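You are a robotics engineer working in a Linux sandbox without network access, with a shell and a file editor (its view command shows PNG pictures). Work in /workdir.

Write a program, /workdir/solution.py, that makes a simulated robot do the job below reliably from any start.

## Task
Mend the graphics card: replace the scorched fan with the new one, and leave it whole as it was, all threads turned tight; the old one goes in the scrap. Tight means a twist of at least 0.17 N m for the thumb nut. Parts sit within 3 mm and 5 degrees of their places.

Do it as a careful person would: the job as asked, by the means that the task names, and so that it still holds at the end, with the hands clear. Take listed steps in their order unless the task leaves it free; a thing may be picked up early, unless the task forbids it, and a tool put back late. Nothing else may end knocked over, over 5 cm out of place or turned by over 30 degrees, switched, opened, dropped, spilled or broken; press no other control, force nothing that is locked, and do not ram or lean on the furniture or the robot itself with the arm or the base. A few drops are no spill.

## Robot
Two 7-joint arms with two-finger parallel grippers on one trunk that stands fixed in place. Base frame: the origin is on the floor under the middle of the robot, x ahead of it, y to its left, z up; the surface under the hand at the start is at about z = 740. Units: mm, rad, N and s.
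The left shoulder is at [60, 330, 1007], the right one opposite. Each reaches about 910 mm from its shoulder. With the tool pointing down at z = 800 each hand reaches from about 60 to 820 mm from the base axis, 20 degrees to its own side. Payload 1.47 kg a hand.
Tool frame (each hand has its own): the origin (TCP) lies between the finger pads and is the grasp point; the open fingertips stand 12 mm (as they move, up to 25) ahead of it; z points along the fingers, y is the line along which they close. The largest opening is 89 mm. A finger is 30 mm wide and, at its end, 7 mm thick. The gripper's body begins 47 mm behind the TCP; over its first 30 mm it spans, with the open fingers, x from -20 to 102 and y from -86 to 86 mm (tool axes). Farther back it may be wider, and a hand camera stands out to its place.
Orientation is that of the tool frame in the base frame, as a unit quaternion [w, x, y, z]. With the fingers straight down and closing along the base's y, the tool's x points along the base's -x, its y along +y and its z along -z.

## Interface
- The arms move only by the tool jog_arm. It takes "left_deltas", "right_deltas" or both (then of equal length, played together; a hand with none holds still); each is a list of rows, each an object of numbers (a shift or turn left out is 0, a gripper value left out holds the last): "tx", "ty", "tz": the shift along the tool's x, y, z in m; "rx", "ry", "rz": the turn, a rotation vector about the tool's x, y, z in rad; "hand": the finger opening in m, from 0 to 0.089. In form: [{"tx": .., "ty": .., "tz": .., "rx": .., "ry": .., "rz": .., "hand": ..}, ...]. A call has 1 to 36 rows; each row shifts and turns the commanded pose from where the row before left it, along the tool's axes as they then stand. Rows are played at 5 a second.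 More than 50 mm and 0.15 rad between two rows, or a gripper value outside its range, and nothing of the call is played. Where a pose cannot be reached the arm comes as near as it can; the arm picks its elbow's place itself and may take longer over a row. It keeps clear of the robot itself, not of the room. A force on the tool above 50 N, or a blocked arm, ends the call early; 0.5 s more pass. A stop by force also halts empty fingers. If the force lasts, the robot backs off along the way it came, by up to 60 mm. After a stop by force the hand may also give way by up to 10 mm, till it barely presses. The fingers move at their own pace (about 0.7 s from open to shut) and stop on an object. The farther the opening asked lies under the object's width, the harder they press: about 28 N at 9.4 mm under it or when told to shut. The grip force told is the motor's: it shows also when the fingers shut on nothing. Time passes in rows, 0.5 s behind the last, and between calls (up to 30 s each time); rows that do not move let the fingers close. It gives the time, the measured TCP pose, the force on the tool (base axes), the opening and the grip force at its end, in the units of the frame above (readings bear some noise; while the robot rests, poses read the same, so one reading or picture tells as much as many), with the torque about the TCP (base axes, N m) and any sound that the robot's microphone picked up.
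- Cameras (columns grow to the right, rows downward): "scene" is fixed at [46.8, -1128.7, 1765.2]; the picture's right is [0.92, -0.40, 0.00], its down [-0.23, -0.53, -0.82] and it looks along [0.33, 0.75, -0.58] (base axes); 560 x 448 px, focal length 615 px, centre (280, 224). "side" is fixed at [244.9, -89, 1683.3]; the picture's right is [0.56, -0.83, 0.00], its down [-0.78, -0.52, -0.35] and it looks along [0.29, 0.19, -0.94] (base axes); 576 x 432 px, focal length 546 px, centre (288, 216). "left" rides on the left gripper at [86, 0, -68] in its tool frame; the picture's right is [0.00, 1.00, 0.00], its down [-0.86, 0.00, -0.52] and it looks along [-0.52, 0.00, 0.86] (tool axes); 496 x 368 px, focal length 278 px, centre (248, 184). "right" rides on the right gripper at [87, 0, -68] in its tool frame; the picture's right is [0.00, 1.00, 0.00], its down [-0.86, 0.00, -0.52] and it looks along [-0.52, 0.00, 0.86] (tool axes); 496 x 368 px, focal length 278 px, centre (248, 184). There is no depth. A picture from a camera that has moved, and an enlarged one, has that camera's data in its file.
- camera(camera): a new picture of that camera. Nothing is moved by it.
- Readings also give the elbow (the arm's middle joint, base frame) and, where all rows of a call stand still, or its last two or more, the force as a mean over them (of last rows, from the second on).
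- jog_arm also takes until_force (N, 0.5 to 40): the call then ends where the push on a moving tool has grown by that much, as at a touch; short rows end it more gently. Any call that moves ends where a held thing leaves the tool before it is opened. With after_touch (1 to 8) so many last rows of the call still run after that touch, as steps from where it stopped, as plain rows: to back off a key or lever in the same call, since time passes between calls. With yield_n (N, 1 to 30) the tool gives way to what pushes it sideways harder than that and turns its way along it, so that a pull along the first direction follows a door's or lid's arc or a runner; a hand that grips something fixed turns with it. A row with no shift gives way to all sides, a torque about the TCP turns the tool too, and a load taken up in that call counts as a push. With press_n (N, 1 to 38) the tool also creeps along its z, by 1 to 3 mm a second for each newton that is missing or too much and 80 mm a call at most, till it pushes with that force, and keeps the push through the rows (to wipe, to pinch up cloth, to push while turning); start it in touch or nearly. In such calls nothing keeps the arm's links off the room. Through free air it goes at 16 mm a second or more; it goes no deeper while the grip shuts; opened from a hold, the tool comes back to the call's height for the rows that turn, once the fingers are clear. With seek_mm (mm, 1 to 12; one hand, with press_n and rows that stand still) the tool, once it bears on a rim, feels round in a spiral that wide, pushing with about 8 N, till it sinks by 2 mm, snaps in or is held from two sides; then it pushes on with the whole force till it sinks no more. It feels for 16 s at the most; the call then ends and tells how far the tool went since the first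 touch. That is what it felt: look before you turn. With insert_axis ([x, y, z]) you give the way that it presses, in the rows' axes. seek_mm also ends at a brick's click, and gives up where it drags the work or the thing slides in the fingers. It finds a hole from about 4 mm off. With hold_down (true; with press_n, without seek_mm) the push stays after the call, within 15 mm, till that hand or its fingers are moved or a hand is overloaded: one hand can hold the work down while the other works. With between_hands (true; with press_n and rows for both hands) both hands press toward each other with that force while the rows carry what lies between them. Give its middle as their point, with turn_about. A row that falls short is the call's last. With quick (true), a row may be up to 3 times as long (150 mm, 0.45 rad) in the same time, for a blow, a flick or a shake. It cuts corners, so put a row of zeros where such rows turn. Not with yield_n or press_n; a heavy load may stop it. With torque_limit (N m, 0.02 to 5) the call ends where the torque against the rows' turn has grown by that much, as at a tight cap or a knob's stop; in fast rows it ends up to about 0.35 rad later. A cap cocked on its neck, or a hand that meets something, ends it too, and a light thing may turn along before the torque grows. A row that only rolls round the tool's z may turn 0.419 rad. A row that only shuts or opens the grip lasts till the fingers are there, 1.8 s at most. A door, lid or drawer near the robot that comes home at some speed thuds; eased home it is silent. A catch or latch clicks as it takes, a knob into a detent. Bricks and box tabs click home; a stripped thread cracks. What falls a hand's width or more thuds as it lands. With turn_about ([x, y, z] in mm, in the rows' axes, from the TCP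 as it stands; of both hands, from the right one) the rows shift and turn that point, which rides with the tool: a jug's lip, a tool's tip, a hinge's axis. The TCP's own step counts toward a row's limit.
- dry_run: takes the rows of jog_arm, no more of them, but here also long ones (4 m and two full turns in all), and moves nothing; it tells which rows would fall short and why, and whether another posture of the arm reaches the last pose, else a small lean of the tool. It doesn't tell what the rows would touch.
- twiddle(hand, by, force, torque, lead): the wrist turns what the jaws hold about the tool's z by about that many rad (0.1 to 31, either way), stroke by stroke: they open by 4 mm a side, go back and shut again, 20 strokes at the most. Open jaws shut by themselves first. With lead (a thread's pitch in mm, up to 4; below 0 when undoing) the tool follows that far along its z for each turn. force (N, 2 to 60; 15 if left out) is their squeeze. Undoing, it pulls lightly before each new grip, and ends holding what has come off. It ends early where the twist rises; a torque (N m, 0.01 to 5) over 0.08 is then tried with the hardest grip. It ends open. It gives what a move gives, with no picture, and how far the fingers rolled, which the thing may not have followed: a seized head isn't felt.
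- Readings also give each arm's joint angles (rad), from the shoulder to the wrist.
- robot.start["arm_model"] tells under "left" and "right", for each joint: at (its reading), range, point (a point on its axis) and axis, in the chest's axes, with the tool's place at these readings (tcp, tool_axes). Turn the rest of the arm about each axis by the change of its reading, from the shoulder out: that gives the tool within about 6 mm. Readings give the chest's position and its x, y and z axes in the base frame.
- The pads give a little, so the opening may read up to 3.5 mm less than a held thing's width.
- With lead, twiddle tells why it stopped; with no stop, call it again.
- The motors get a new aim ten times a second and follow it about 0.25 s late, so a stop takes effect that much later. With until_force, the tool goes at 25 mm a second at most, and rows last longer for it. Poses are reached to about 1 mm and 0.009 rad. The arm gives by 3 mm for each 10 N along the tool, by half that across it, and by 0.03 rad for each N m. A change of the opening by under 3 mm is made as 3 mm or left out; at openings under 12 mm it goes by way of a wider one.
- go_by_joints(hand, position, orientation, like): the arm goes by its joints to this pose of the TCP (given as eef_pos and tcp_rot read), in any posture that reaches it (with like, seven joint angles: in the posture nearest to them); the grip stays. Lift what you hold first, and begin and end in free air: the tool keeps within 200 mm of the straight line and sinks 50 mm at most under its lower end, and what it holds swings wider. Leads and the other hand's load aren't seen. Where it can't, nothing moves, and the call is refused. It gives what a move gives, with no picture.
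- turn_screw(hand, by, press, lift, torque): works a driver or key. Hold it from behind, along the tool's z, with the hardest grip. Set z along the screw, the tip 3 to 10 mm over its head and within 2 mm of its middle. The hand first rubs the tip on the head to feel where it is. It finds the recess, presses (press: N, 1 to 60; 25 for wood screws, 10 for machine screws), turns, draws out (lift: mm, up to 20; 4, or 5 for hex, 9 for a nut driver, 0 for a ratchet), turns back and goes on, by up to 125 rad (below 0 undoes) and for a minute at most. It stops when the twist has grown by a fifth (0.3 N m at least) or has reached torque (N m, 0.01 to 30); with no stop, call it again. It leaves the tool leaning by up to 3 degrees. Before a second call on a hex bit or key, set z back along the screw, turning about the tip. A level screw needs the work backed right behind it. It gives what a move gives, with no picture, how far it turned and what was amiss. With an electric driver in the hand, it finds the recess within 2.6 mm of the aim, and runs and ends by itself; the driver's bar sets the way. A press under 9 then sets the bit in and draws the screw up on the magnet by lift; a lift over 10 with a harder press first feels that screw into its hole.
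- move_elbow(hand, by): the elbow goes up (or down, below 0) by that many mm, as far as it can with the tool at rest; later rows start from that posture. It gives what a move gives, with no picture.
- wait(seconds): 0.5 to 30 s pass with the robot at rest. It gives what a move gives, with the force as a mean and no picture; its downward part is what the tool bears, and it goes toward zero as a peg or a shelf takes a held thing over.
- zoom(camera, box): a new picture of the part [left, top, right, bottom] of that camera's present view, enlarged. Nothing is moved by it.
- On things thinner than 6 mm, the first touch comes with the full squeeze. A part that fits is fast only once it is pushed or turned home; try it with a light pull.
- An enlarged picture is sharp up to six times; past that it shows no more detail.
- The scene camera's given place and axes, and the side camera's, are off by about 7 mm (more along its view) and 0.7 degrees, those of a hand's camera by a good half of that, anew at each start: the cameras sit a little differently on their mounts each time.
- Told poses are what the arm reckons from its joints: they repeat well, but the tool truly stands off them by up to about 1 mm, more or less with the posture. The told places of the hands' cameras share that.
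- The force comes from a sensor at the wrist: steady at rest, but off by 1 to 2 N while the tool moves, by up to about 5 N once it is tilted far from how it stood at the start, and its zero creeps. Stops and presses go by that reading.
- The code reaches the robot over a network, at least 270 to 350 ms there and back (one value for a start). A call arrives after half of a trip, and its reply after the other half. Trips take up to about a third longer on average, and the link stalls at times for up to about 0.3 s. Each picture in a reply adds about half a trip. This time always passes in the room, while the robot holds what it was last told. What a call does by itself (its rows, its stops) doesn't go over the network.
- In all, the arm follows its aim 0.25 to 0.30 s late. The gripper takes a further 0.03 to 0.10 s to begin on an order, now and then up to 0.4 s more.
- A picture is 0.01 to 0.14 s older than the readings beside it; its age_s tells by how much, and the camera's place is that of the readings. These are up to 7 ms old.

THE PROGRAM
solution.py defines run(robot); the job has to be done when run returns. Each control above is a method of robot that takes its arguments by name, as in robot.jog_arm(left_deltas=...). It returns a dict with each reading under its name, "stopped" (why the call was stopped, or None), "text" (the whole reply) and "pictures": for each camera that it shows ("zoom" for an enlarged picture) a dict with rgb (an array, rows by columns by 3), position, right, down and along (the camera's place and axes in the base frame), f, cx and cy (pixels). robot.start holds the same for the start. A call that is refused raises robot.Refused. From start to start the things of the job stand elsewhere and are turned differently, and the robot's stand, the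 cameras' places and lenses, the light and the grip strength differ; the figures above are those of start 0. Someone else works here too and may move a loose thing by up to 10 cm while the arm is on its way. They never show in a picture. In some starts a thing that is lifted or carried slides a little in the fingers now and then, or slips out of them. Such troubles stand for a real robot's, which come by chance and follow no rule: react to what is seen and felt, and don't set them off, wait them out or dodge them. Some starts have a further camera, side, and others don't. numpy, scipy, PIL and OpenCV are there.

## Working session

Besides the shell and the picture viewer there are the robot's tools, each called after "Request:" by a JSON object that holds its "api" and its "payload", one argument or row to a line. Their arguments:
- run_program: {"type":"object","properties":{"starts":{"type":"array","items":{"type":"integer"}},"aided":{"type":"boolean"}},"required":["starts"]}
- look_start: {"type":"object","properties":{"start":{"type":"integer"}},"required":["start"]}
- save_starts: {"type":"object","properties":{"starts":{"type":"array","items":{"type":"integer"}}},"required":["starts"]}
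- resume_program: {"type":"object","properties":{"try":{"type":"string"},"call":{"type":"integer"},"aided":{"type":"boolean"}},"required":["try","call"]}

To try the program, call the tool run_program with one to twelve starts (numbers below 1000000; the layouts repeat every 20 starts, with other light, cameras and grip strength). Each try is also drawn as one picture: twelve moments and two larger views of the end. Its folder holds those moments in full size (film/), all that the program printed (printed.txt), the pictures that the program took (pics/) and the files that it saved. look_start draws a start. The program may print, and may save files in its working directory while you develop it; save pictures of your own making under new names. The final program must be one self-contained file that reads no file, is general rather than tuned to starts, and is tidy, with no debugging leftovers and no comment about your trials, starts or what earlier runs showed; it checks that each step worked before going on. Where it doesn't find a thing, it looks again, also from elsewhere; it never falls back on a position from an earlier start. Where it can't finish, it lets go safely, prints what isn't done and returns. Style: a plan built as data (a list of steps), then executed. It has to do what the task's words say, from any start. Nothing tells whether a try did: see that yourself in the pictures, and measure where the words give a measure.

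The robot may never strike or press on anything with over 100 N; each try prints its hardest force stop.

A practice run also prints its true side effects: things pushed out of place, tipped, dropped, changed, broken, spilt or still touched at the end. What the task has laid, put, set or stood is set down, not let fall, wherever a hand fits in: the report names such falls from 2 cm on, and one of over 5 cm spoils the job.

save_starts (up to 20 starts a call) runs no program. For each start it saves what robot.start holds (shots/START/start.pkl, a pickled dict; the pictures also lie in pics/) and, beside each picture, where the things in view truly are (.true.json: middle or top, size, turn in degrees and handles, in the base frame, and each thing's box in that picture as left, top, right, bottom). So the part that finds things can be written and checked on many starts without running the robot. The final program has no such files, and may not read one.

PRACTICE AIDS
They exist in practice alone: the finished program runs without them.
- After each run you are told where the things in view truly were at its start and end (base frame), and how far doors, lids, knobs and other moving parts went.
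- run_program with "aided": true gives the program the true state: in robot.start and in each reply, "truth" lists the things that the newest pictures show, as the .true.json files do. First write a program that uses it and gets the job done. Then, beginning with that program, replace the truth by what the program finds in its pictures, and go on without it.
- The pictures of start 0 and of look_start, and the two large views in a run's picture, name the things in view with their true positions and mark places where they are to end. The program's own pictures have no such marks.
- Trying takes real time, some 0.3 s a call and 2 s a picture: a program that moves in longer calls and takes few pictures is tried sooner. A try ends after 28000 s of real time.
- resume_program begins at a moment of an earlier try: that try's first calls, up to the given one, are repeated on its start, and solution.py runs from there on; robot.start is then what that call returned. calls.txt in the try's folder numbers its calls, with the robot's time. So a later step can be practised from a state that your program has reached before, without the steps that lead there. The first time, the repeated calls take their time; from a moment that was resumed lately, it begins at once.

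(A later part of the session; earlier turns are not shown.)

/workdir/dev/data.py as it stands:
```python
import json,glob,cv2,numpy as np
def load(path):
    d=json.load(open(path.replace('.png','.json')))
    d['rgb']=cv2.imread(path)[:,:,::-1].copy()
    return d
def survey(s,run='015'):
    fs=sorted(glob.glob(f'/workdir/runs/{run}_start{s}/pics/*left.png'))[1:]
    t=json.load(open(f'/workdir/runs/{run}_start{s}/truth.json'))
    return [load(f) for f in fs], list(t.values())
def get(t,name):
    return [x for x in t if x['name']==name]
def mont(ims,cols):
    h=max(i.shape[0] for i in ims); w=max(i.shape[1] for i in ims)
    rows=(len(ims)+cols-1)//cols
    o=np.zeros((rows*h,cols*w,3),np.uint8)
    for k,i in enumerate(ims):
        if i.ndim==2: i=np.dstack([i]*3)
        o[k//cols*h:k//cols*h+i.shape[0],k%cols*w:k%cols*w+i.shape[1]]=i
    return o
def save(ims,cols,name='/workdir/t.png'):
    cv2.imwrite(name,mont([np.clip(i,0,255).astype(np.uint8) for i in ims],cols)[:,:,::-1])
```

View /workdir/t.png

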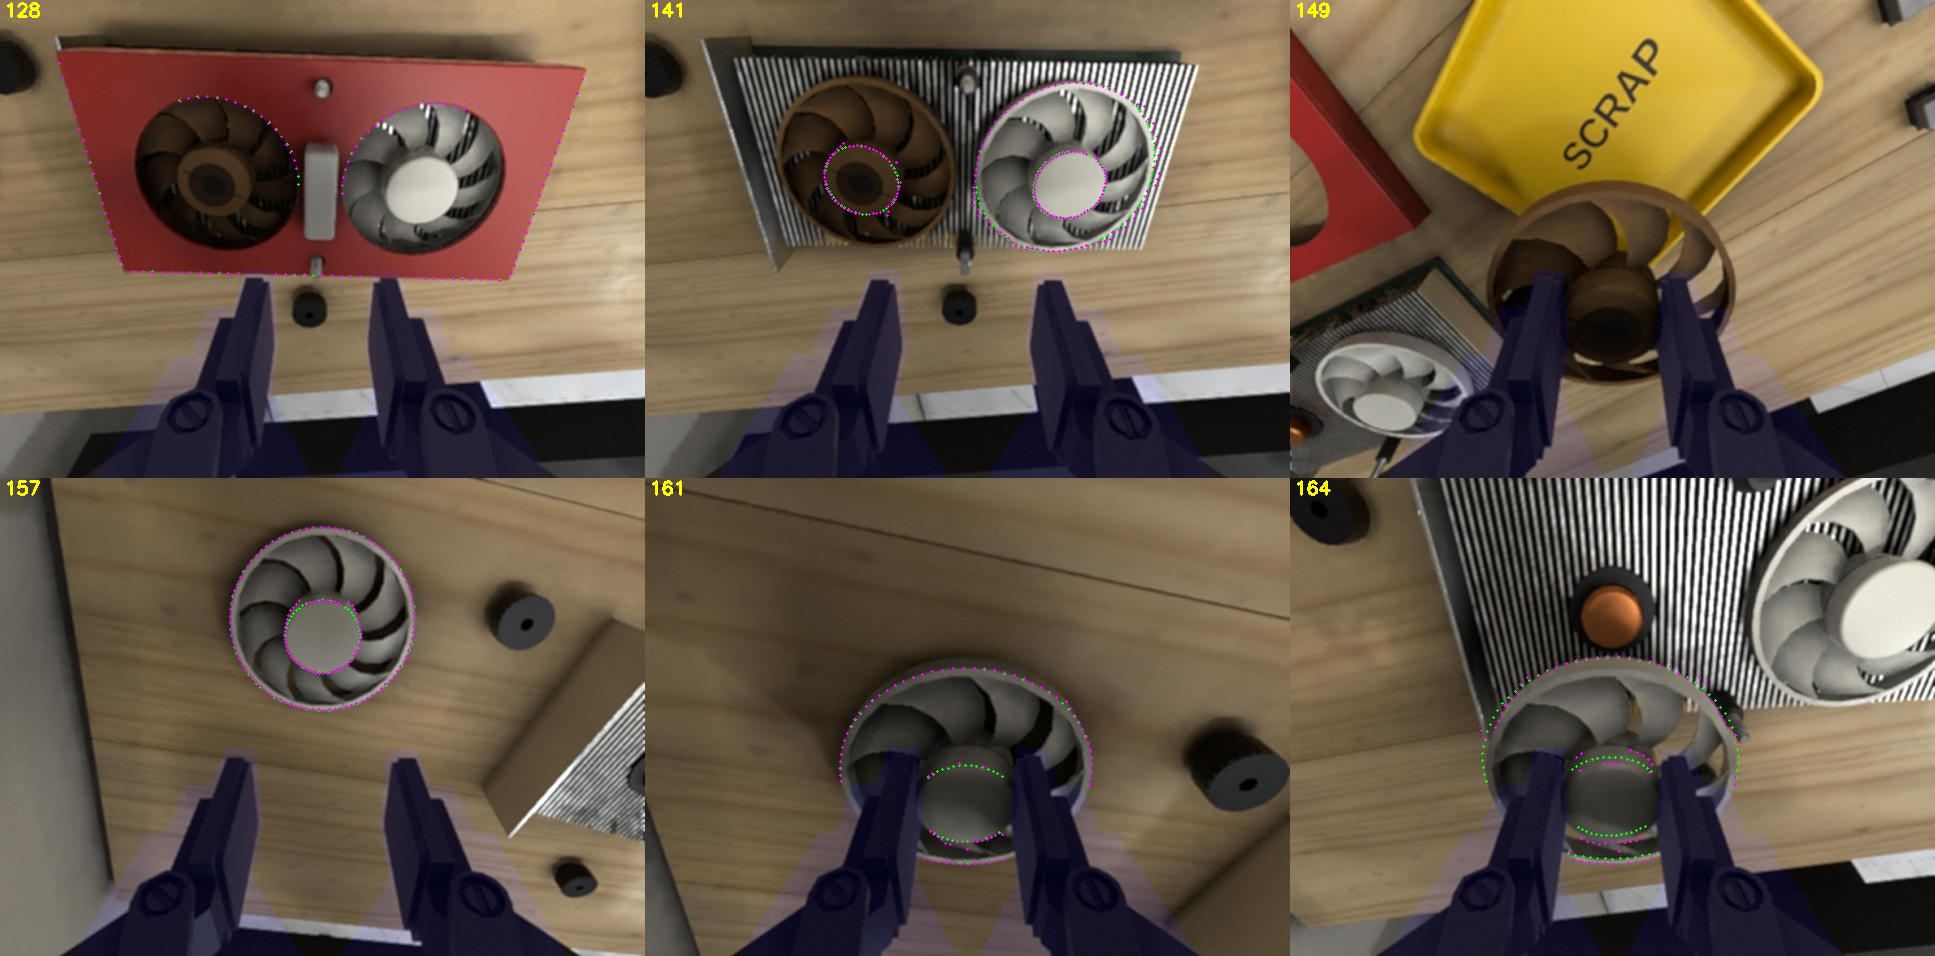

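```bash
cd /workdir/dev; wc -l p*.py; cat p1_head.py p2_shapes.py
```

```text
   70 p1_head.py
   85 p2_shapes.py
  132 p3_view.py
   94 p4_map.py
  135 p5_arm.py
  494 p6_job.py
   30 p7_plan.py
 1040 total
"""Mends the graphics card: the scorched fan goes in the scrap, the new one takes its place.

The left arm does the work and sees with its hand camera. Lengths are in mm, angles in rad,
and poses are 4 x 4 matrices in the base frame. A part's origin is the middle of its underside.
"""
import math
from collections import namedtuple

import cv2
import numpy as np
from scipy.optimize import least_squares
from scipy.spatial.transform import Rotation


class Setback(Exception):
    """A step did not work; another attempt may."""


# ---------------------------------------------------------------- poses

def moved(x=0.0, y=0.0, z=0.0, turn=(0.0, 0.0, 0.0)):
    pose = np.eye(4)
    pose[:3, :3] = Rotation.from_rotvec(turn).as_matrix()
    pose[:3, 3] = x, y, z
    return pose


def level(x, y, z, yaw=0.0):
    return moved(x, y, z, (0.0, 0.0, yaw))


def shifted(pose, shift):
    return moved(*shift) @ pose


def raised(pose, by):
    return shifted(pose, (0.0, 0.0, by))


def apply(pose, points):
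    return np.asarray(points, float) @ pose[:3, :3].T + pose[:3, 3]


def between(a, b):
    """The shift and the rotation vector from pose a to pose b, in a's axes."""
    step = np.linalg.inv(a) @ b
    return step[:3, 3], Rotation.from_matrix(step[:3, :3]).as_rotvec()


def apart(a, b):
    return float(np.linalg.norm(a[:2, 3] - b[:2, 3]))


def yaw_of(pose):
    return math.atan2(pose[1, 0], pose[0, 0])


def tilt_of(pose):
    return math.acos(min(1.0, abs(pose[2, 2])))


def wrapped(angle, period=math.tau):
    return (angle + period / 2) % period - period / 2


def pointing(x, y, z, heading=0.0, pitch=0.0):
    """A tool pose with the fingers down and the camera toward heading; pitch tips the fingers that way."""
    return level(x, y, z, heading) @ moved(turn=(math.pi, 0.0, 0.0)) @ moved(turn=(0.0, pitch, 0.0))


# ---------------------------------------------------------------- what the parts look like

# Weights on a picture whose colours are scaled so that bare wood is neutral.
RED = np.array([0.9, -1.3, 0.4])
PALE = np.array([0.0, 0.2, 0.6])
DARK = np.array([-0.8, -0.2, 0.0])
NOT_YELLOW = np.array([0.0, -0.8, 0.4])

# An edge point is seen where its face is turned AWAY from the camera, TOWARD it, or ALWAYS.
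AWAY, TOWARD, ALWAYS = 1, -1, 0
Edges = namedtuple('Edges', 'points normals colours sides')


def edges(points, normals, colour, side):
    """Edge points with outward normals; the colour is stronger inside than outside."""
    return Edges(points, normals, np.tile(colour, (len(points), 1)), np.full(len(points), side))


def joined(*shapes):
    return Edges(*(np.concatenate(column) for column in zip(*shapes)))


def placed(shape, pose):
    return shape._replace(points=apply(pose, shape.points), normals=shape.normals @ pose[:3, :3].T)


def circle(radius, z, colour, side, count=60, hole=False):
    angles = np.arange(count) * math.tau / count
    out = np.c_[np.cos(angles), np.sin(angles), np.zeros(count)]
    return edges(radius * out + (0.0, 0.0, z), -out if hole else out, colour, side)


def opposite_lines(length, offset, z, colour, side, yaw=0.0):
    along = np.arange(-length / 2, length / 2 + 1, 5.0)
    points = np.c_[along, np.full(len(along), offset), np.full(len(along), z)]
    line = edges(points, np.tile([0.0, 1.0, 0.0], (len(along), 1)), colour, side)
    return joined(placed(line, level(0, 0, 0, yaw)), placed(line, level(0, 0, 0, yaw + math.pi)))


def disc(radius, middle=0.0):
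    return lambda u, v: np.hypot(u - middle, v) < radius


def oblong(length, width):
    return lambda u, v: (abs(u) < length / 2) & (abs(v) < width / 2)


def without(region, *others):
    return lambda u, v: region(u, v) & ~np.any([other(u, v) for other in others], axis=0)


FAN_AT, STUD_AT = 47.0, 42.0        # from the card's middle, along it and across it
FAN_SEAT, SHROUD_SEAT, NUT_SEAT, THREAD_TOP, STUD_TOP = 28.0, 26.0, 46.0, 50.6, 59.0
CARD_TOP, TRAY_FLOOR = 62.0, 4.0

SHROUD_EDGES = joined(opposite_lines(195, 51.8, 20, RED, AWAY),
                      opposite_lines(95, 102.8, 20, RED, AWAY, math.pi / 2),
                      *(placed(circle(36.85, 20, RED, AWAY, hole=True), moved(x)) for x in (-FAN_AT, FAN_AT)))
NUT_EDGES = circle(12.05, 16, DARK, AWAY)
FAN_EDGES = joined(circle(42.4, 9.5, PALE, ALWAYS, 90), circle(16.4, 20.5, PALE, ALWAYS))
STUB_EDGES = circle(11.4, 35.7, RED, AWAY, 120)

# Seen from above, each region (surface, 1 or -1, outline) does or does not show that surface.
Look = namedtuple('Look', 'height symmetry regions')
SHROUD_LOOK = Look(20, math.pi, [
    ('red', 1, without(oblong(200, 98), disc(40, -FAN_AT), disc(40, FAN_AT), oblong(28, 110))),
    ('red', -1, disc(30, -FAN_AT)), ('red', -1, disc(30, FAN_AT)),
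    ('red', -1, without(oblong(246, 144), oblong(222, 120)))])
BARE_CARD_LOOK = Look(26, math.pi, [
    ('wood', -1, oblong(194, 92)), ('grey', 1, oblong(194, 92)),
    ('wood', 1, without(oblong(250, 150), oblong(216, 116)))])
TRAY_LOOK = Look(16, math.pi / 2, [
    ('yellow', 1, without(oblong(122, 122), disc(52))), ('yellow', -1, without(oblong(150, 150), oblong(130, 130)))])
NEW_FAN_LOOK = Look(10, 0, [('grey', 1, disc(41)), ('wood', 1, without(disc(54), disc(45)))])
OLD_FAN_LOOK = Look(10, 0, [('brown', 1, disc(41)), ('brown', -1, without(disc(54), disc(45)))])
NUT_LOOK = Look(14, 0, [('black', 1, disc(11)), ('black', -1, without(disc(24), disc(17)))])

# tips: how far above its underside the fingertips hold it; width: what the grip then reads.
Kind = namedtuple('Kind', 'look edges tips opening width')
NUT = Kind(NUT_LOOK, NUT_EDGES, 5.5, 32, (20, 25.5))
SHROUD = Kind(SHROUD_LOOK, SHROUD_EDGES, 23.5, 32, (9.5, 15))
NEW_FAN = Kind(NEW_FAN_LOOK, FAN_EDGES, 11.7, 44, (29.5, 35.5))
OLD_FAN = Kind(OLD_FAN_LOOK, circle(42.4, 9.5, NOT_YELLOW, AWAY), 11.7, 44, (29.5, 35.5))
```

```bash
cd /workdir/dev; cat p3_view.py p4_map.py
```

```text
# ---------------------------------------------------------------- pictures

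MOUNT_SCALE = 200.0     # turns in a fit are counted as mm at this distance


def correction(values):
    return moved(*values[:3], turn=values[3:] / MOUNT_SCALE)


def box_corners(xs, ys, zs):
    return np.array([(x, y, z) for x in xs for y in ys for z in zs], float)


def wood_colour(rgb):
    """The commonest warm tint in a picture of the table, with its brightness."""
    smooth = cv2.GaussianBlur(rgb, (0, 0), 1.5).reshape(-1, 3) + 1.0
    red, blue = np.log(smooth[:, 0] / smooth[:, 1]), np.log(smooth[:, 2] / smooth[:, 1])
    warm = (red > 0.02) & (red < 0.45) & (blue < -0.12) & (blue > -0.7) & (smooth[:, 1] > 30)
    if warm.mean() < 0.05:
        raise Setback('the table is not in view')
    return np.median(smooth[warm, 1]) * np.exp([np.median(red[warm]), 0.0, np.median(blue[warm])])


class View:
    """A picture from the hand camera, in colours relative to the wood."""

    def __init__(self, picture, tool, opening, wood, mount):
        self.rgb = np.asarray(picture['rgb'], np.float32) / wood.astype(np.float32)
        self.told = np.eye(4)
        self.told[:3] = np.array([picture[key] for key in ('right', 'down', 'along', 'position')]).T
        self.f = picture['f']
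        self.centre = np.array([picture['cx'], picture['cy']]) - 0.5
        self.tool, self.mount = tool, mount
        self.clear = np.ones(self.rgb.shape[:2], np.uint8)
        self.hide_fingers(opening / 2, 0.7 if mount.any() else 7.0)

    def camera(self, mount=None):
        return self.told @ correction(self.mount if mount is None else mount)

    def project(self, points, mount=None):
        camera = self.camera(mount)
        seen = (points - camera[:3, 3]) @ camera[:3, :3]
        return self.centre + self.f * seen[..., :2] / np.maximum(seen[..., 2:], 1.0)

    def hide(self, points):
        """Marks what lies behind the hull of these points as not seen."""
        outline = cv2.convexHull(np.round(self.project(points)).astype(np.int32))
        cv2.fillConvexPoly(self.clear, outline, 0)

    def hide_fingers(self, half, margin):
        inner, edge = half - margin, 15 + margin
        solids = (box_corners((-edge, edge), (inner, half + 7.5 + margin), (-20, 24.5 + margin)),
                  box_corners((-edge, edge), (inner, half + 14 + margin), (-25, 7 + margin)),
                  np.vstack([box_corners((-edge, edge + 5), (inner, half + 15 + margin), (margin - 14,)),
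                             box_corners((-edge, edge + 5), (0, 0.5 * half + 28 + margin), (-42,))]))
        for solid in solids:
            for side in (1, -1):
                self.hide(apply(self.tool, solid * (1, side, 1)))

    def sample(self, image, pixels, how=cv2.INTER_LINEAR):
        pixels = pixels.astype(np.float32)
        return cv2.remap(image, pixels[..., 0], pixels[..., 1], how)

    def search(self, shape, reach, mount=None):
        """Looks across each edge point, up to reach mm, for the step in colour that it should make.

        Gives which points could be seen, which showed a step, the pixels of the steps, and
        the normals there, scaled to turn pixels into mm.
        """
        camera = self.camera(mount)
        rays = shape.points - camera[:3, 3]
        scale = self.f / np.maximum(rays @ camera[:3, 2], 1.0)
        facing = (shape.normals * rays).sum(1) / np.linalg.norm(rays, axis=1)
        pixels = self.project(shape.points, mount)
        normals = self.project(shape.points + 0.1 * shape.normals, mount) - pixels
        normals /= np.linalg.norm(normals, axis=1, keepdims=True) + 1e-9
        pace = max(0.5, float(np.median(scale)) / 8)
        count = math.ceil(reach * min(float(np.median(scale)), 20.0) / pace) + 3
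        steps = pace * np.arange(-count, count + 1)
        across = pixels[:, None] + steps[None, :, None] * normals[:, None]
        along = 2 * pace * normals[:, None, ::-1] * (1, -1)
        strip = sum(self.sample(self.rgb, across + k * along, cv2.INTER_CUBIC) for k in (-1, 0, 1)) / 3
        profile = (strip * shape.colours[:, None]).sum(2)
        slope = (profile[:, :-4] + profile[:, 1:-3] - profile[:, 3:-1] - profile[:, 4:]) / 2
        best = np.clip(slope.argmax(1), 1, slope.shape[1] - 2)
        before, peak, after = (slope[np.arange(len(best)), best + k] for k in (-1, 0, 1))
        bend = np.minimum(before - 2 * peak + after, -1e-6)
        offsets = steps[best + 2] + pace * np.clip((before - after) / (2 * bend), -1, 1)
        seen = (shape.sides == ALWAYS) | (facing * shape.sides > 0.02)
        seen &= self.sample(self.clear, across, cv2.INTER_NEAREST).all(1)
        return seen, seen & (peak > 0.05), pixels + offsets[:, None] * normals, normals / scale[:, None]


Fit = namedtuple('Fit', 'pose support count mount')
ON_A_PLANE = (20, 20, 0.01, 0.01, 0.01, 40)     # how far a fit may shift and turn a pose
ROUND_ON_A_PLANE = (20, 20, 0.01, 0.01, 0.01, 0.01)


def fit(shape, views, pose, freedom, reach=6.0, mount_freedom=None):
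    """Moves a shape till its edges lie on those in the views; with mount_freedom the camera moves too.

    Support is the least share, among the views, of visible edge points that found their edge.
    """
    calibrating = mount_freedom is not None
    spread = np.array(tuple(freedom) + (tuple(mount_freedom) if calibrating else ()), float)

    def unpack(values):
        change = correction(values[:6] * spread[:6])
        result = pose.copy()
        result[:3, :3] = change[:3, :3] @ pose[:3, :3]
        result[:3, 3] += change[:3, 3]
        return result, values[6:] * spread[6:] if calibrating else None

    def misses(values, found):
        current, mount = unpack(values)
        points = apply(current, shape.points)
        return [((view.project(points[hit], mount) - pixels[hit]) * normals[hit]).sum(1)
                for view, (_, hit, pixels, normals) in zip(views, found)]

    values = np.zeros(len(spread))
    for span in [reach / 2 ** k for k in range(4) if reach / 2 ** k > 1.5] + [1.5, 1.2]:
        current, mount = unpack(values)
        found = [view.search(placed(shape, current), span, mount) for view in views]
        values = least_squares(lambda v: np.concatenate(misses(v, found) + [0.3 * v]), values,
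                               loss='cauchy', f_scale=span / 6, x_scale=1 / spread, max_nfev=25).x
    current, mount = unpack(values)
    found = [view.search(placed(shape, current), 2.5, mount) for view in views]
    good = [int((abs(miss) < 0.7).sum()) for miss in misses(values, found)]
    support = min(count / max(1, seen.sum()) for count, (seen, *_) in zip(good, found))
    return Fit(current, support, sum(good), mount)


# ---------------------------------------------------------------- the table from above

CELL = 2.0
GRID = np.dstack(np.meshgrid(np.arange(200.0, 1000.0, CELL), np.arange(-380.0, 700.0, CELL), indexing='ij'))


def surfaces(view):
    smooth = cv2.GaussianBlur(view.rgb, (0, 0), 1.0) + 0.03
    light = smooth[..., 1]
    red, blue = np.log(smooth[..., 0] / light), np.log(smooth[..., 2] / light)
    return {'wood': (abs(red) < 0.075) & (blue > -0.2) & (blue < 0.12) & (light > 0.25),
            'red': (red > 0.33) & (blue > -0.1),
            'yellow': (blue < -0.4) & (red < 0.33) & (light > 0.45),
            'grey': (blue > 0.12) & (red < 0.05) & (light > 0.3),
            'black': (smooth[..., 0] < 0.48) & (blue > 0.03) & (red < 0.2),
            'brown': (red > 0.06) & (red < 0.45) & (blue < 0.1) & (light < 0.7)}


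def from_above(views, z):
    """For each surface, a layer per view of the plane at z: 1 where it shows, -1 where not, 0 where unseen."""
    layers = {}
    points = np.dstack([GRID, np.full(GRID.shape[:2], z)])
    for view in views:
        pixels = view.project(points)
        for name, shows in surfaces(view).items():
            signed = (2 * shows.astype(np.float32) - 1) * view.clear
            layers.setdefault(name, []).append(view.sample(signed, pixels))
    return {name: np.array(layer) for name, layer in layers.items()}


def stencil(region, yaw, reach):
    offsets = np.arange(-reach, reach + 1) * CELL
    x, y = np.meshgrid(offsets, offsets, indexing='ij')
    return region(x * math.cos(yaw) + y * math.sin(yaw), y * math.cos(yaw) - x * math.sin(yaw))


def cells_of(region, pose):
    local = (GRID - pose[:2, 3]) @ level(0, 0, 0, yaw_of(pose))[:2, :2]
    return region(local[..., 0], local[..., 1])


def match(look, views, z, bias=0.0, yaw_near=0.0):
    """The likeliest pose of a part that stands on the plane at z, and its score from -1 to 1."""
    layers = from_above(views, z + look.height)
    shown = {name: layers[name].sum(0) / np.maximum(1, abs(layers[name]).sum(0)) for name, *_ in look.regions}
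    best = (-np.inf, None, None)
    for yaw in np.arange(0, look.symmetry, 0.07) if look.symmetry else [0.0]:
        kernels = {}
        for name, sign, region in look.regions:
            inside = stencil(region, yaw, 75).astype(np.float32)
            kernels[name] = kernels.get(name, 0) + sign * inside / inside.sum() / len(look.regions)
        score = sum(cv2.filter2D(shown[name], -1, kernel, borderType=cv2.BORDER_CONSTANT)
                    for name, kernel in kernels.items())
        merit = cv2.GaussianBlur(score, (0, 0), 1.0) + bias
        cell = np.unravel_index(merit.argmax(), merit.shape)
        if merit[cell] > best[0]:
            turn = yaw_near + (wrapped(yaw - yaw_near, look.symmetry) if look.symmetry else 0.0)
            best = merit[cell], level(*GRID[cell], z, turn), float(score[cell])
    return best[1:]


def distance_to(cells):
    return cv2.distanceTransform((~cells).astype(np.uint8), cv2.DIST_L2, 5) * CELL


def bare_wood(views, z):
    wood = (from_above(views, z)['wood'].max(0) > 0.3).astype(np.uint8)
    wood = cv2.morphologyEx(wood, cv2.MORPH_OPEN, np.ones((3, 3), np.uint8))
    wood = cv2.morphologyEx(wood, cv2.MORPH_CLOSE, np.ones((5, 5), np.uint8))
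    count, labels, stats, _ = cv2.connectedComponentsWithStats(wood)
    if count < 2:
        raise Setback('the table is not in view')
    return labels == 1 + stats[1:, cv2.CC_STAT_AREA].argmax()


class Room:
    """The tall things round the work: the wall at the table's left edge, and the leaflets that lean away."""
    HAND = np.vstack([box_corners((-20, 20), (-86, 86), (-47,)), box_corners((102,), (-35, 35), (-47,))])
    LEAN = 0.45

    def __init__(self, wood, table):
        self.table = table
        self.front, self.wall = np.percentile(GRID[wood][:, 0], 0.5), np.percentile(GRID[wood][:, 1], 99.7)
        wide = (distance_to(wood) > 75) & (GRID[..., 0] > self.front + 140)
        tall = distance_to(wide) <= 75
        self.gap = distance_to(tall) - distance_to(~tall)

    def clearance(self, tool):
        corners = apply(tool, self.HAND)
        cells = np.clip(((corners[:, :2] - GRID[0, 0]) / CELL).astype(int), 0, np.array(self.gap.shape) - 1)
        behind = self.gap[cells[:, 0], cells[:, 1]] + self.LEAN * (corners[:, 2] - self.table)
        return float(min(behind.min(), self.wall - corners[:, 1].max()))
```

```bash
cd /workdir/dev; cat p5_arm.py p7_plan.py build.py dbg.py dd.py
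```

```text
# ---------------------------------------------------------------- the arm

TIP = 24.5      # the fingertips, ahead of the TCP


def pose_in(reply, hand):
    w, x, y, z = reply[hand + '_tcp_rot']
    return moved(*reply[hand + '_eef_pos'], turn=Rotation.from_quat([x, y, z, w]).as_rotvec())


def blend(a, b, share):
    shift, turn = between(a, b)
    return a @ moved(*(share * shift), turn=share * turn)


def rows_between(a, b, pace):
    """Rows for a straight move at pace mm a row."""
    shift, turn = between(a, b)
    count = max(1, math.ceil(np.linalg.norm(shift) / pace), math.ceil(np.linalg.norm(turn) / 0.14))
    steps = [between(blend(a, b, k / count), blend(a, b, (k + 1) / count)) for k in range(count)]
    return [dict(zip(('tx', 'ty', 'tz', 'rx', 'ry', 'rz'), map(float, (*(s / 1000), *t)))) for s, t in steps]


def grip_row(opening):
    return {'hand': opening / 1000}


class Arm:
    """The left arm. `aim` is the pose it was told, from which rows count; `at` is the pose it reads."""
    ELBOW_LEAN = 0.45       # the elbow is kept leaning in, away from the wall
    POSTURES = {1: (1.4, 0.45, -1.0, 2.2, 0.4, 0.8, 0.0), -1: (-1.0, -0.5, 1.0, 2.2, 0.4, 0.8, 0.0)}

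    def __init__(self, robot):
        self.robot = robot
        self.model = {key: np.array(value) for key, value in robot.start['arm_model']['left'].items()}
        self.chest = np.array(robot.start['chest position'], float)
        points = self.model['point']
        self.shoulder = points[0] + self.chest
        tool_axis = self.model['tool_axes'][2]
        self.hand_length = float((self.model['tcp'] - points[5]) @ tool_axis)
        self.reach = (np.linalg.norm(points[3] - points[1]) + np.linalg.norm(points[5] - points[3])
                      + np.linalg.norm(np.cross(points[6] - points[5], tool_axis)))
        self.note(robot.start)
        self.aim = self.at

    def note(self, reply):
        self.reply = reply
        self.at = pose_in(reply, 'left')
        self.width = reply['left_grip_width']
        self.joints = np.array(reply['left_joint angles'])

    def call(self, control, **arguments):
        try:
            reply = getattr(self.robot, control)(**arguments)
        except self.robot.Refused as refusal:
            raise Setback(f'{control} was refused: {refusal}') from refusal
        if 'left_eef_pos' in reply:
            self.note(reply)
        return reply

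    def spare_reach(self, tool):
        return float(self.reach - np.linalg.norm(apply(tool, (0, 0, -self.hand_length)) - self.shoulder))

    def forward(self, joints):
        """The tool's pose and the elbow's axis at these joint angles."""
        chain, axes = moved(*self.chest), []
        for point, axis, change in zip(self.model['point'], self.model['axis'], joints - self.model['at']):
            axes.append(chain[:3, :3] @ axis)
            joint = moved(turn=axis * change)
            joint[:3, 3] = point - joint[:3, :3] @ point
            chain = chain @ joint
        tool = moved(*self.model['tcp'])
        tool[:3, :3] = self.model['tool_axes'].T
        return chain @ tool, axes[3]

    def solve(self, goal, branch):
        seed = np.array(self.POSTURES[branch])
        low, high = self.model['range'].T + [[0.05], [-0.05]]
        low[1], high[1] = (0.1, high[1]) if branch > 0 else (low[1], -0.1)

        def misses(joints):
            tool, elbow_axis = self.forward(joints)
            shift, turn = between(goal, tool)
            return np.r_[shift, 200 * turn, 20 * (elbow_axis[2] - self.ELBOW_LEAN), 0.1 * (joints - seed)]

        return least_squares(misses, seed, bounds=(low, high), max_nfev=60).x

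    def fly(self, goal, floor=None, branch=1):
        """Goes by the joints, in shorter hops where the TCP would sink under floor."""
        joints = self.solve(goal, branch)
        if floor is not None and apart(self.aim, goal) > 40 and any(
                self.forward(self.joints + share * (joints - self.joints))[0][2, 3] < floor for share in (0.3, 0.5, 0.7)):
            self.fly(blend(self.aim, goal, 0.5), floor)
            self.fly(goal, floor)
            return
        x, y, z, w = Rotation.from_matrix(goal[:3, :3]).as_quat().tolist()
        reply = self.call('go_by_joints', hand='left', position=goal[:3, 3].tolist(),
                          orientation=[w, x, y, z], like=joints.tolist())
        self.aim = self.at if reply['stopped'] else goal
        if reply['stopped']:
            raise Setback(f"the arm was stopped: {reply['stopped']}")

    def play(self, rows, **options):
        """Plays rows; tells whether they were stopped."""
        for first in range(0, len(rows), 36):
            batch = rows[first:first + 36]
            stopped = self.call('jog_arm', left_deltas=batch, **options)['stopped']
            for row in batch:
                self.aim = self.aim @ moved(*(1000 * row.get(key, 0.0) for key in ('tx', 'ty', 'tz')),
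                                            turn=[row.get(key, 0.0) for key in ('rx', 'ry', 'rz')])
            if stopped or np.linalg.norm(self.aim[:3, 3] - self.at[:3, 3]) > 6:
                self.aim = self.at
                return True
        return False

    def glide(self, goal, pace=25.0):
        if self.play(rows_between(self.aim, goal, pace)):
            raise Setback(f"the arm did not get there: {self.reply['stopped']}")

    def feel(self, goal, pace, force=2.5):
        """Moves toward goal till it touches something; tells whether it did."""
        start = self.aim
        touched = self.play(rows_between(start, goal, pace), until_force=force)
        if touched:
            way = goal[:3, 3] - start[:3, 3]
            self.aim = blend(start, goal, float((self.at[:3, 3] - start[:3, 3]) @ way / (way @ way)))
        return touched

    def set_opening(self, opening):
        self.play([grip_row(opening), {}])

    def lift_force(self):
        return self.reply.get('left_mean force', self.reply['left_wrist_force'])[2]


# ---------------------------------------------------------------- the plan

Step = namedtuple('Step', 'what action arguments', defaults=((),))
PLAN = [
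    Step('move the idle arm out of the way', Job.park_idle_arm),
    Step('find the card', Job.find_card),
    Step('find where the hand camera sits', Job.calibrate),
    Step('find the new fan, the scrap tray and free table', Job.survey),
    Step('take off the near thumb nut', Job.take_off_nut, ('near nut',)),
    Step('take off the far thumb nut', Job.take_off_nut, ('far nut',)),
    Step('take off the shroud', Job.take_off_shroud),
    Step('put the scorched fan in the scrap', Job.scrap_old_fan),
    Step('fit the new fan', Job.fit_new_fan),
    Step('put the shroud back', Job.refit_shroud),
    Step('screw the near thumb nut tight', Job.refit_nut, ('near nut',)),
    Step('screw the far thumb nut tight', Job.refit_nut, ('far nut',)),
    Step('take the hand away', Job.withdraw),
]


def run(robot):
    job = Job(robot)
    for step in PLAN:
        LOG('STEP', step.what)
        try:
            step.action(job, *step.arguments)
        except Setback as setback:
            print('Not done:', step.what, '-', setback)
            return
    print('done')
import sys,re,zlib,pickle,base64
parts=['p1_head.py','p2_shapes.py','p3_view.py','p4_map.py','p5_arm.py','p6_job.py','p7_plan.py']
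def source(): return ''.join(open('/workdir/dev/'+f).read() for f in parts)
if __name__=='__main__':
    s=source()
    if sys.argv[1:2]==['final']:
        s=''.join(l for l in s.splitlines(True) if not l.strip().startswith('LOG('))
    else:
        s+=open('/workdir/dev/dbg.py').read()
        if len(sys.argv)>2:   # resume: run folder, call number
            st=pickle.loads(zlib.decompress(open(f'/workdir/runs/{sys.argv[1]}/dump.bin','rb').read()))['states']
            n=int(sys.argv[2]); i,blob=st[n]
            s+=f'''
import zlib, base64
_D = pickle.loads(zlib.decompress(base64.b64decode({base64.b64encode(zlib.compress(blob))!r})))
_STATE['n'] = {n}
del PLAN[:{i}]
{"del PLAN[%s:]"%sys.argv[3] if len(sys.argv)>3 else ""}
def _jres(self, robot):
    _jlog(self, robot)
    for k, v in _D.items():
        if k == 'parts':
            for n, p in v.items(): self.parts[n].__dict__.update(p)
        elif k == 'room':
            self.room = v and Room.__new__(Room)
            if v: self.room.__dict__.update(v)
        elif k == 'aim': self.arm.aim = v
        else: setattr(self, k, v)
Job.__init__ = _jres
'''
    open('/workdir/solution.py','w').write(s)
    compile(s,'solution.py','exec')
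    print('built',len(s.splitlines()),'lines')


# ---------------------------------------------------------------- development logging
import pickle
_LINES = []
_STATE = {'n': 0, 't': 0.0}
def LOG(*a):
    _LINES.append(f"   [{_STATE['n']} {_STATE['t']:.0f}s] " + ' '.join(str(x) for x in a))
_call = Arm.call
_VIEWS = []
def _logged(self, control, **k):
    r0 = _call(self, control, **k)
    r = {**self.reply, 'stopped': None, **r0}
    _STATE['n'] += 1; _STATE['t'] = r['time_s']
    rows = k.get('left_deltas', [])
    opts = {a: b for a, b in k.items() if a in ('until_force', 'torque_limit', 'by', 'torque')}
    _, ax = self.forward(self.joints)
    house = r['left_elbow'][1] + 130 * ax[1]
    extra = [l for l in r['text'].split('\n') if l and not l.startswith(('left', 'right', 'chest', 'time_s', 'hardest', 'stops so', 'stopped', 'truth', 'picture'))]
    _LINES.append(f"{_STATE['n']} {r['time_s']:.1f} {control} {len(rows)} {opts} p={r['left_eef_pos']} h={math.degrees(yaw_of(self.at)):.1f} w={r['left_grip_width']} f={r['left_wrist_force']} house={house:.0f} {(r['stopped'] or '')[:90]} {' '.join(extra)[:200] if control not in ('camera', 'zoom') else ''}")
    if control in ('camera', 'zoom') and r.get('truth'):
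        _LINES.append('      truth ' + '; '.join(f"{t['name'].split()[-1][:4] if t['name'][:4]!='scor' else 'old'} {' '.join('%.0f'%v for v in t.get('centre', t.get('top')))} y{t.get('yaw'):.0f} t{t.get('tilt', '')}" for t in r['truth'] if t['name'] in ('thumb nut', 'graphics card', 'fan', 'scorched fan', 'fan shroud', 'scrap tray')))
    return r0
Arm.call = _logged
_vinit = View.__init__
def _vlog(self, picture, tool, opening, wood, mount):
    _vinit(self, picture, tool, opening, wood, mount)
    _VIEWS.append(dict(n=_STATE['n'], picture=dict(picture, rgb=cv2.imencode('.png', np.asarray(picture['rgb']))[1]), tool=tool, opening=opening, wood=wood, mount=mount))
    self.n = _STATE['n']
View.__init__ = _vlog
_FITS = []
_fit = fit
def fit(shape, views, pose, freedom, reach=6.0, mount_freedom=None):
    f = _fit(shape, views, pose, freedom, reach, mount_freedom)
    _FITS.append(dict(n=[v.n for v in views], shape=tuple(shape), guess=pose, freedom=freedom, reach=reach, result=tuple(f)))
    return f
_JOBS = []
_STATES = {}
_jinit = Job.__init__
def _jlog(self, robot):
    _jinit(self, robot); _JOBS.append(self)
Job.__init__ = _jlog
def _snapshot(job):
    d = {k: v for k, v in job.__dict__.items() if k not in ('robot', 'arm', 'parts', 'held', 'room', 'last_view')}
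    d['parts'] = {n: {k: v for k, v in p.__dict__.items() if k != 'kind'} for n, p in job.parts.items()}
    d['room'] = job.room and job.room.__dict__
    d['aim'] = job.arm.aim
    return pickle.dumps(d)
def _wrap(i, step):
    def action(job, *a):
        _STATES[_STATE['n']] = (i, _snapshot(job))
        return step.action(job, *a)
    return step._replace(action=action)
PLAN[:] = [_wrap(i, s) for i, s in enumerate(PLAN)]
_run = run
def run(robot):
    try:
        _run(robot)
    except Exception:
        import traceback; LOG(traceback.format_exc()); print(traceback.format_exc()[-900:])
    finally:
        open('log.txt', 'w').write('\n'.join(_LINES) + '\n')
        import zlib
        open('dump.bin', 'wb').write(zlib.compress(pickle.dumps(dict(views=_VIEWS, fits=_FITS, states=_STATES)), 1))
import sys,zlib,pickle,importlib.util
from data import *
from build import source
LOG=lambda *a: None
exec(source())
np.set_printoptions(precision=2,suppress=True,linewidth=200)
def dump(run):
    d=pickle.loads(zlib.decompress(open(f'/workdir/runs/{run}/dump.bin','rb').read()))
    V={}
    for v in d['views']:
        p=dict(v['picture'],rgb=cv2.imdecode(v['picture']['rgb'],1))
        V[v['n']]=View(p,v['tool'],v['opening'],v['wood'],v['mount']); V[v['n']].opening=v['opening']
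    return V,d['fits'],d['states']
def draw(v,items,sc=1,reach=2.5,box=None):
    im=cv2.resize(v.rgb*np.float32([140,120,90]),None,fx=sc,fy=sc,interpolation=cv2.INTER_CUBIC)
    m=cv2.resize(v.clear,(im.shape[1],im.shape[0]),interpolation=cv2.INTER_NEAREST)
    im[m==0]+=np.float32([0,0,25])
    for shape,pose in items:
        s=placed(Edges(*shape),pose); seen,hit,px,n=v.search(s,reach)
        for p,q,a,h in zip(v.project(s.points),px,seen,hit):
            if a: cv2.circle(im,tuple(np.int32(np.round((p+.5)*sc-.5))),1,(0,255,0),-1)
            if h: cv2.circle(im,tuple(np.int32(np.round((q+.5)*sc-.5))),1 if sc>1 else 0,(255,0,255),-1)
    if box:
        c=(v.project(placed(Edges(*items[0][0]),items[0][1]).points.mean(0))*sc).astype(int)
        im=np.pad(im,((box,box),(box,box),(0,0)))
        c=np.clip(c,0,[im.shape[1]-2*box,im.shape[0]-2*box])
        im=im[c[1]:c[1]+2*box,c[0]:c[0]+2*box]
    return np.ascontiguousarray(im)
if __name__=='__main__':
    # dd.py run cols scale n n n ...
    V,F,S=dump(sys.argv[1]); sc=float(sys.argv[3])
    ns=[int(x) for x in sys.argv[4:]] or sorted(V)
    if ns[0]<0: ns=sorted(V)[ns[0]:]
    ims=[]
    for n in ns:
        im=draw(V[n],[(f['shape'],f['result'][0]) for f in F if f['n']==[n]],sc)
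        cv2.putText(im,str(n),(4,16),0,.6,(255,255,0),2); ims.append(im)
    save(ims,int(sys.argv[2])); print('states',{n:s[0] for n,s in S.items()})
```

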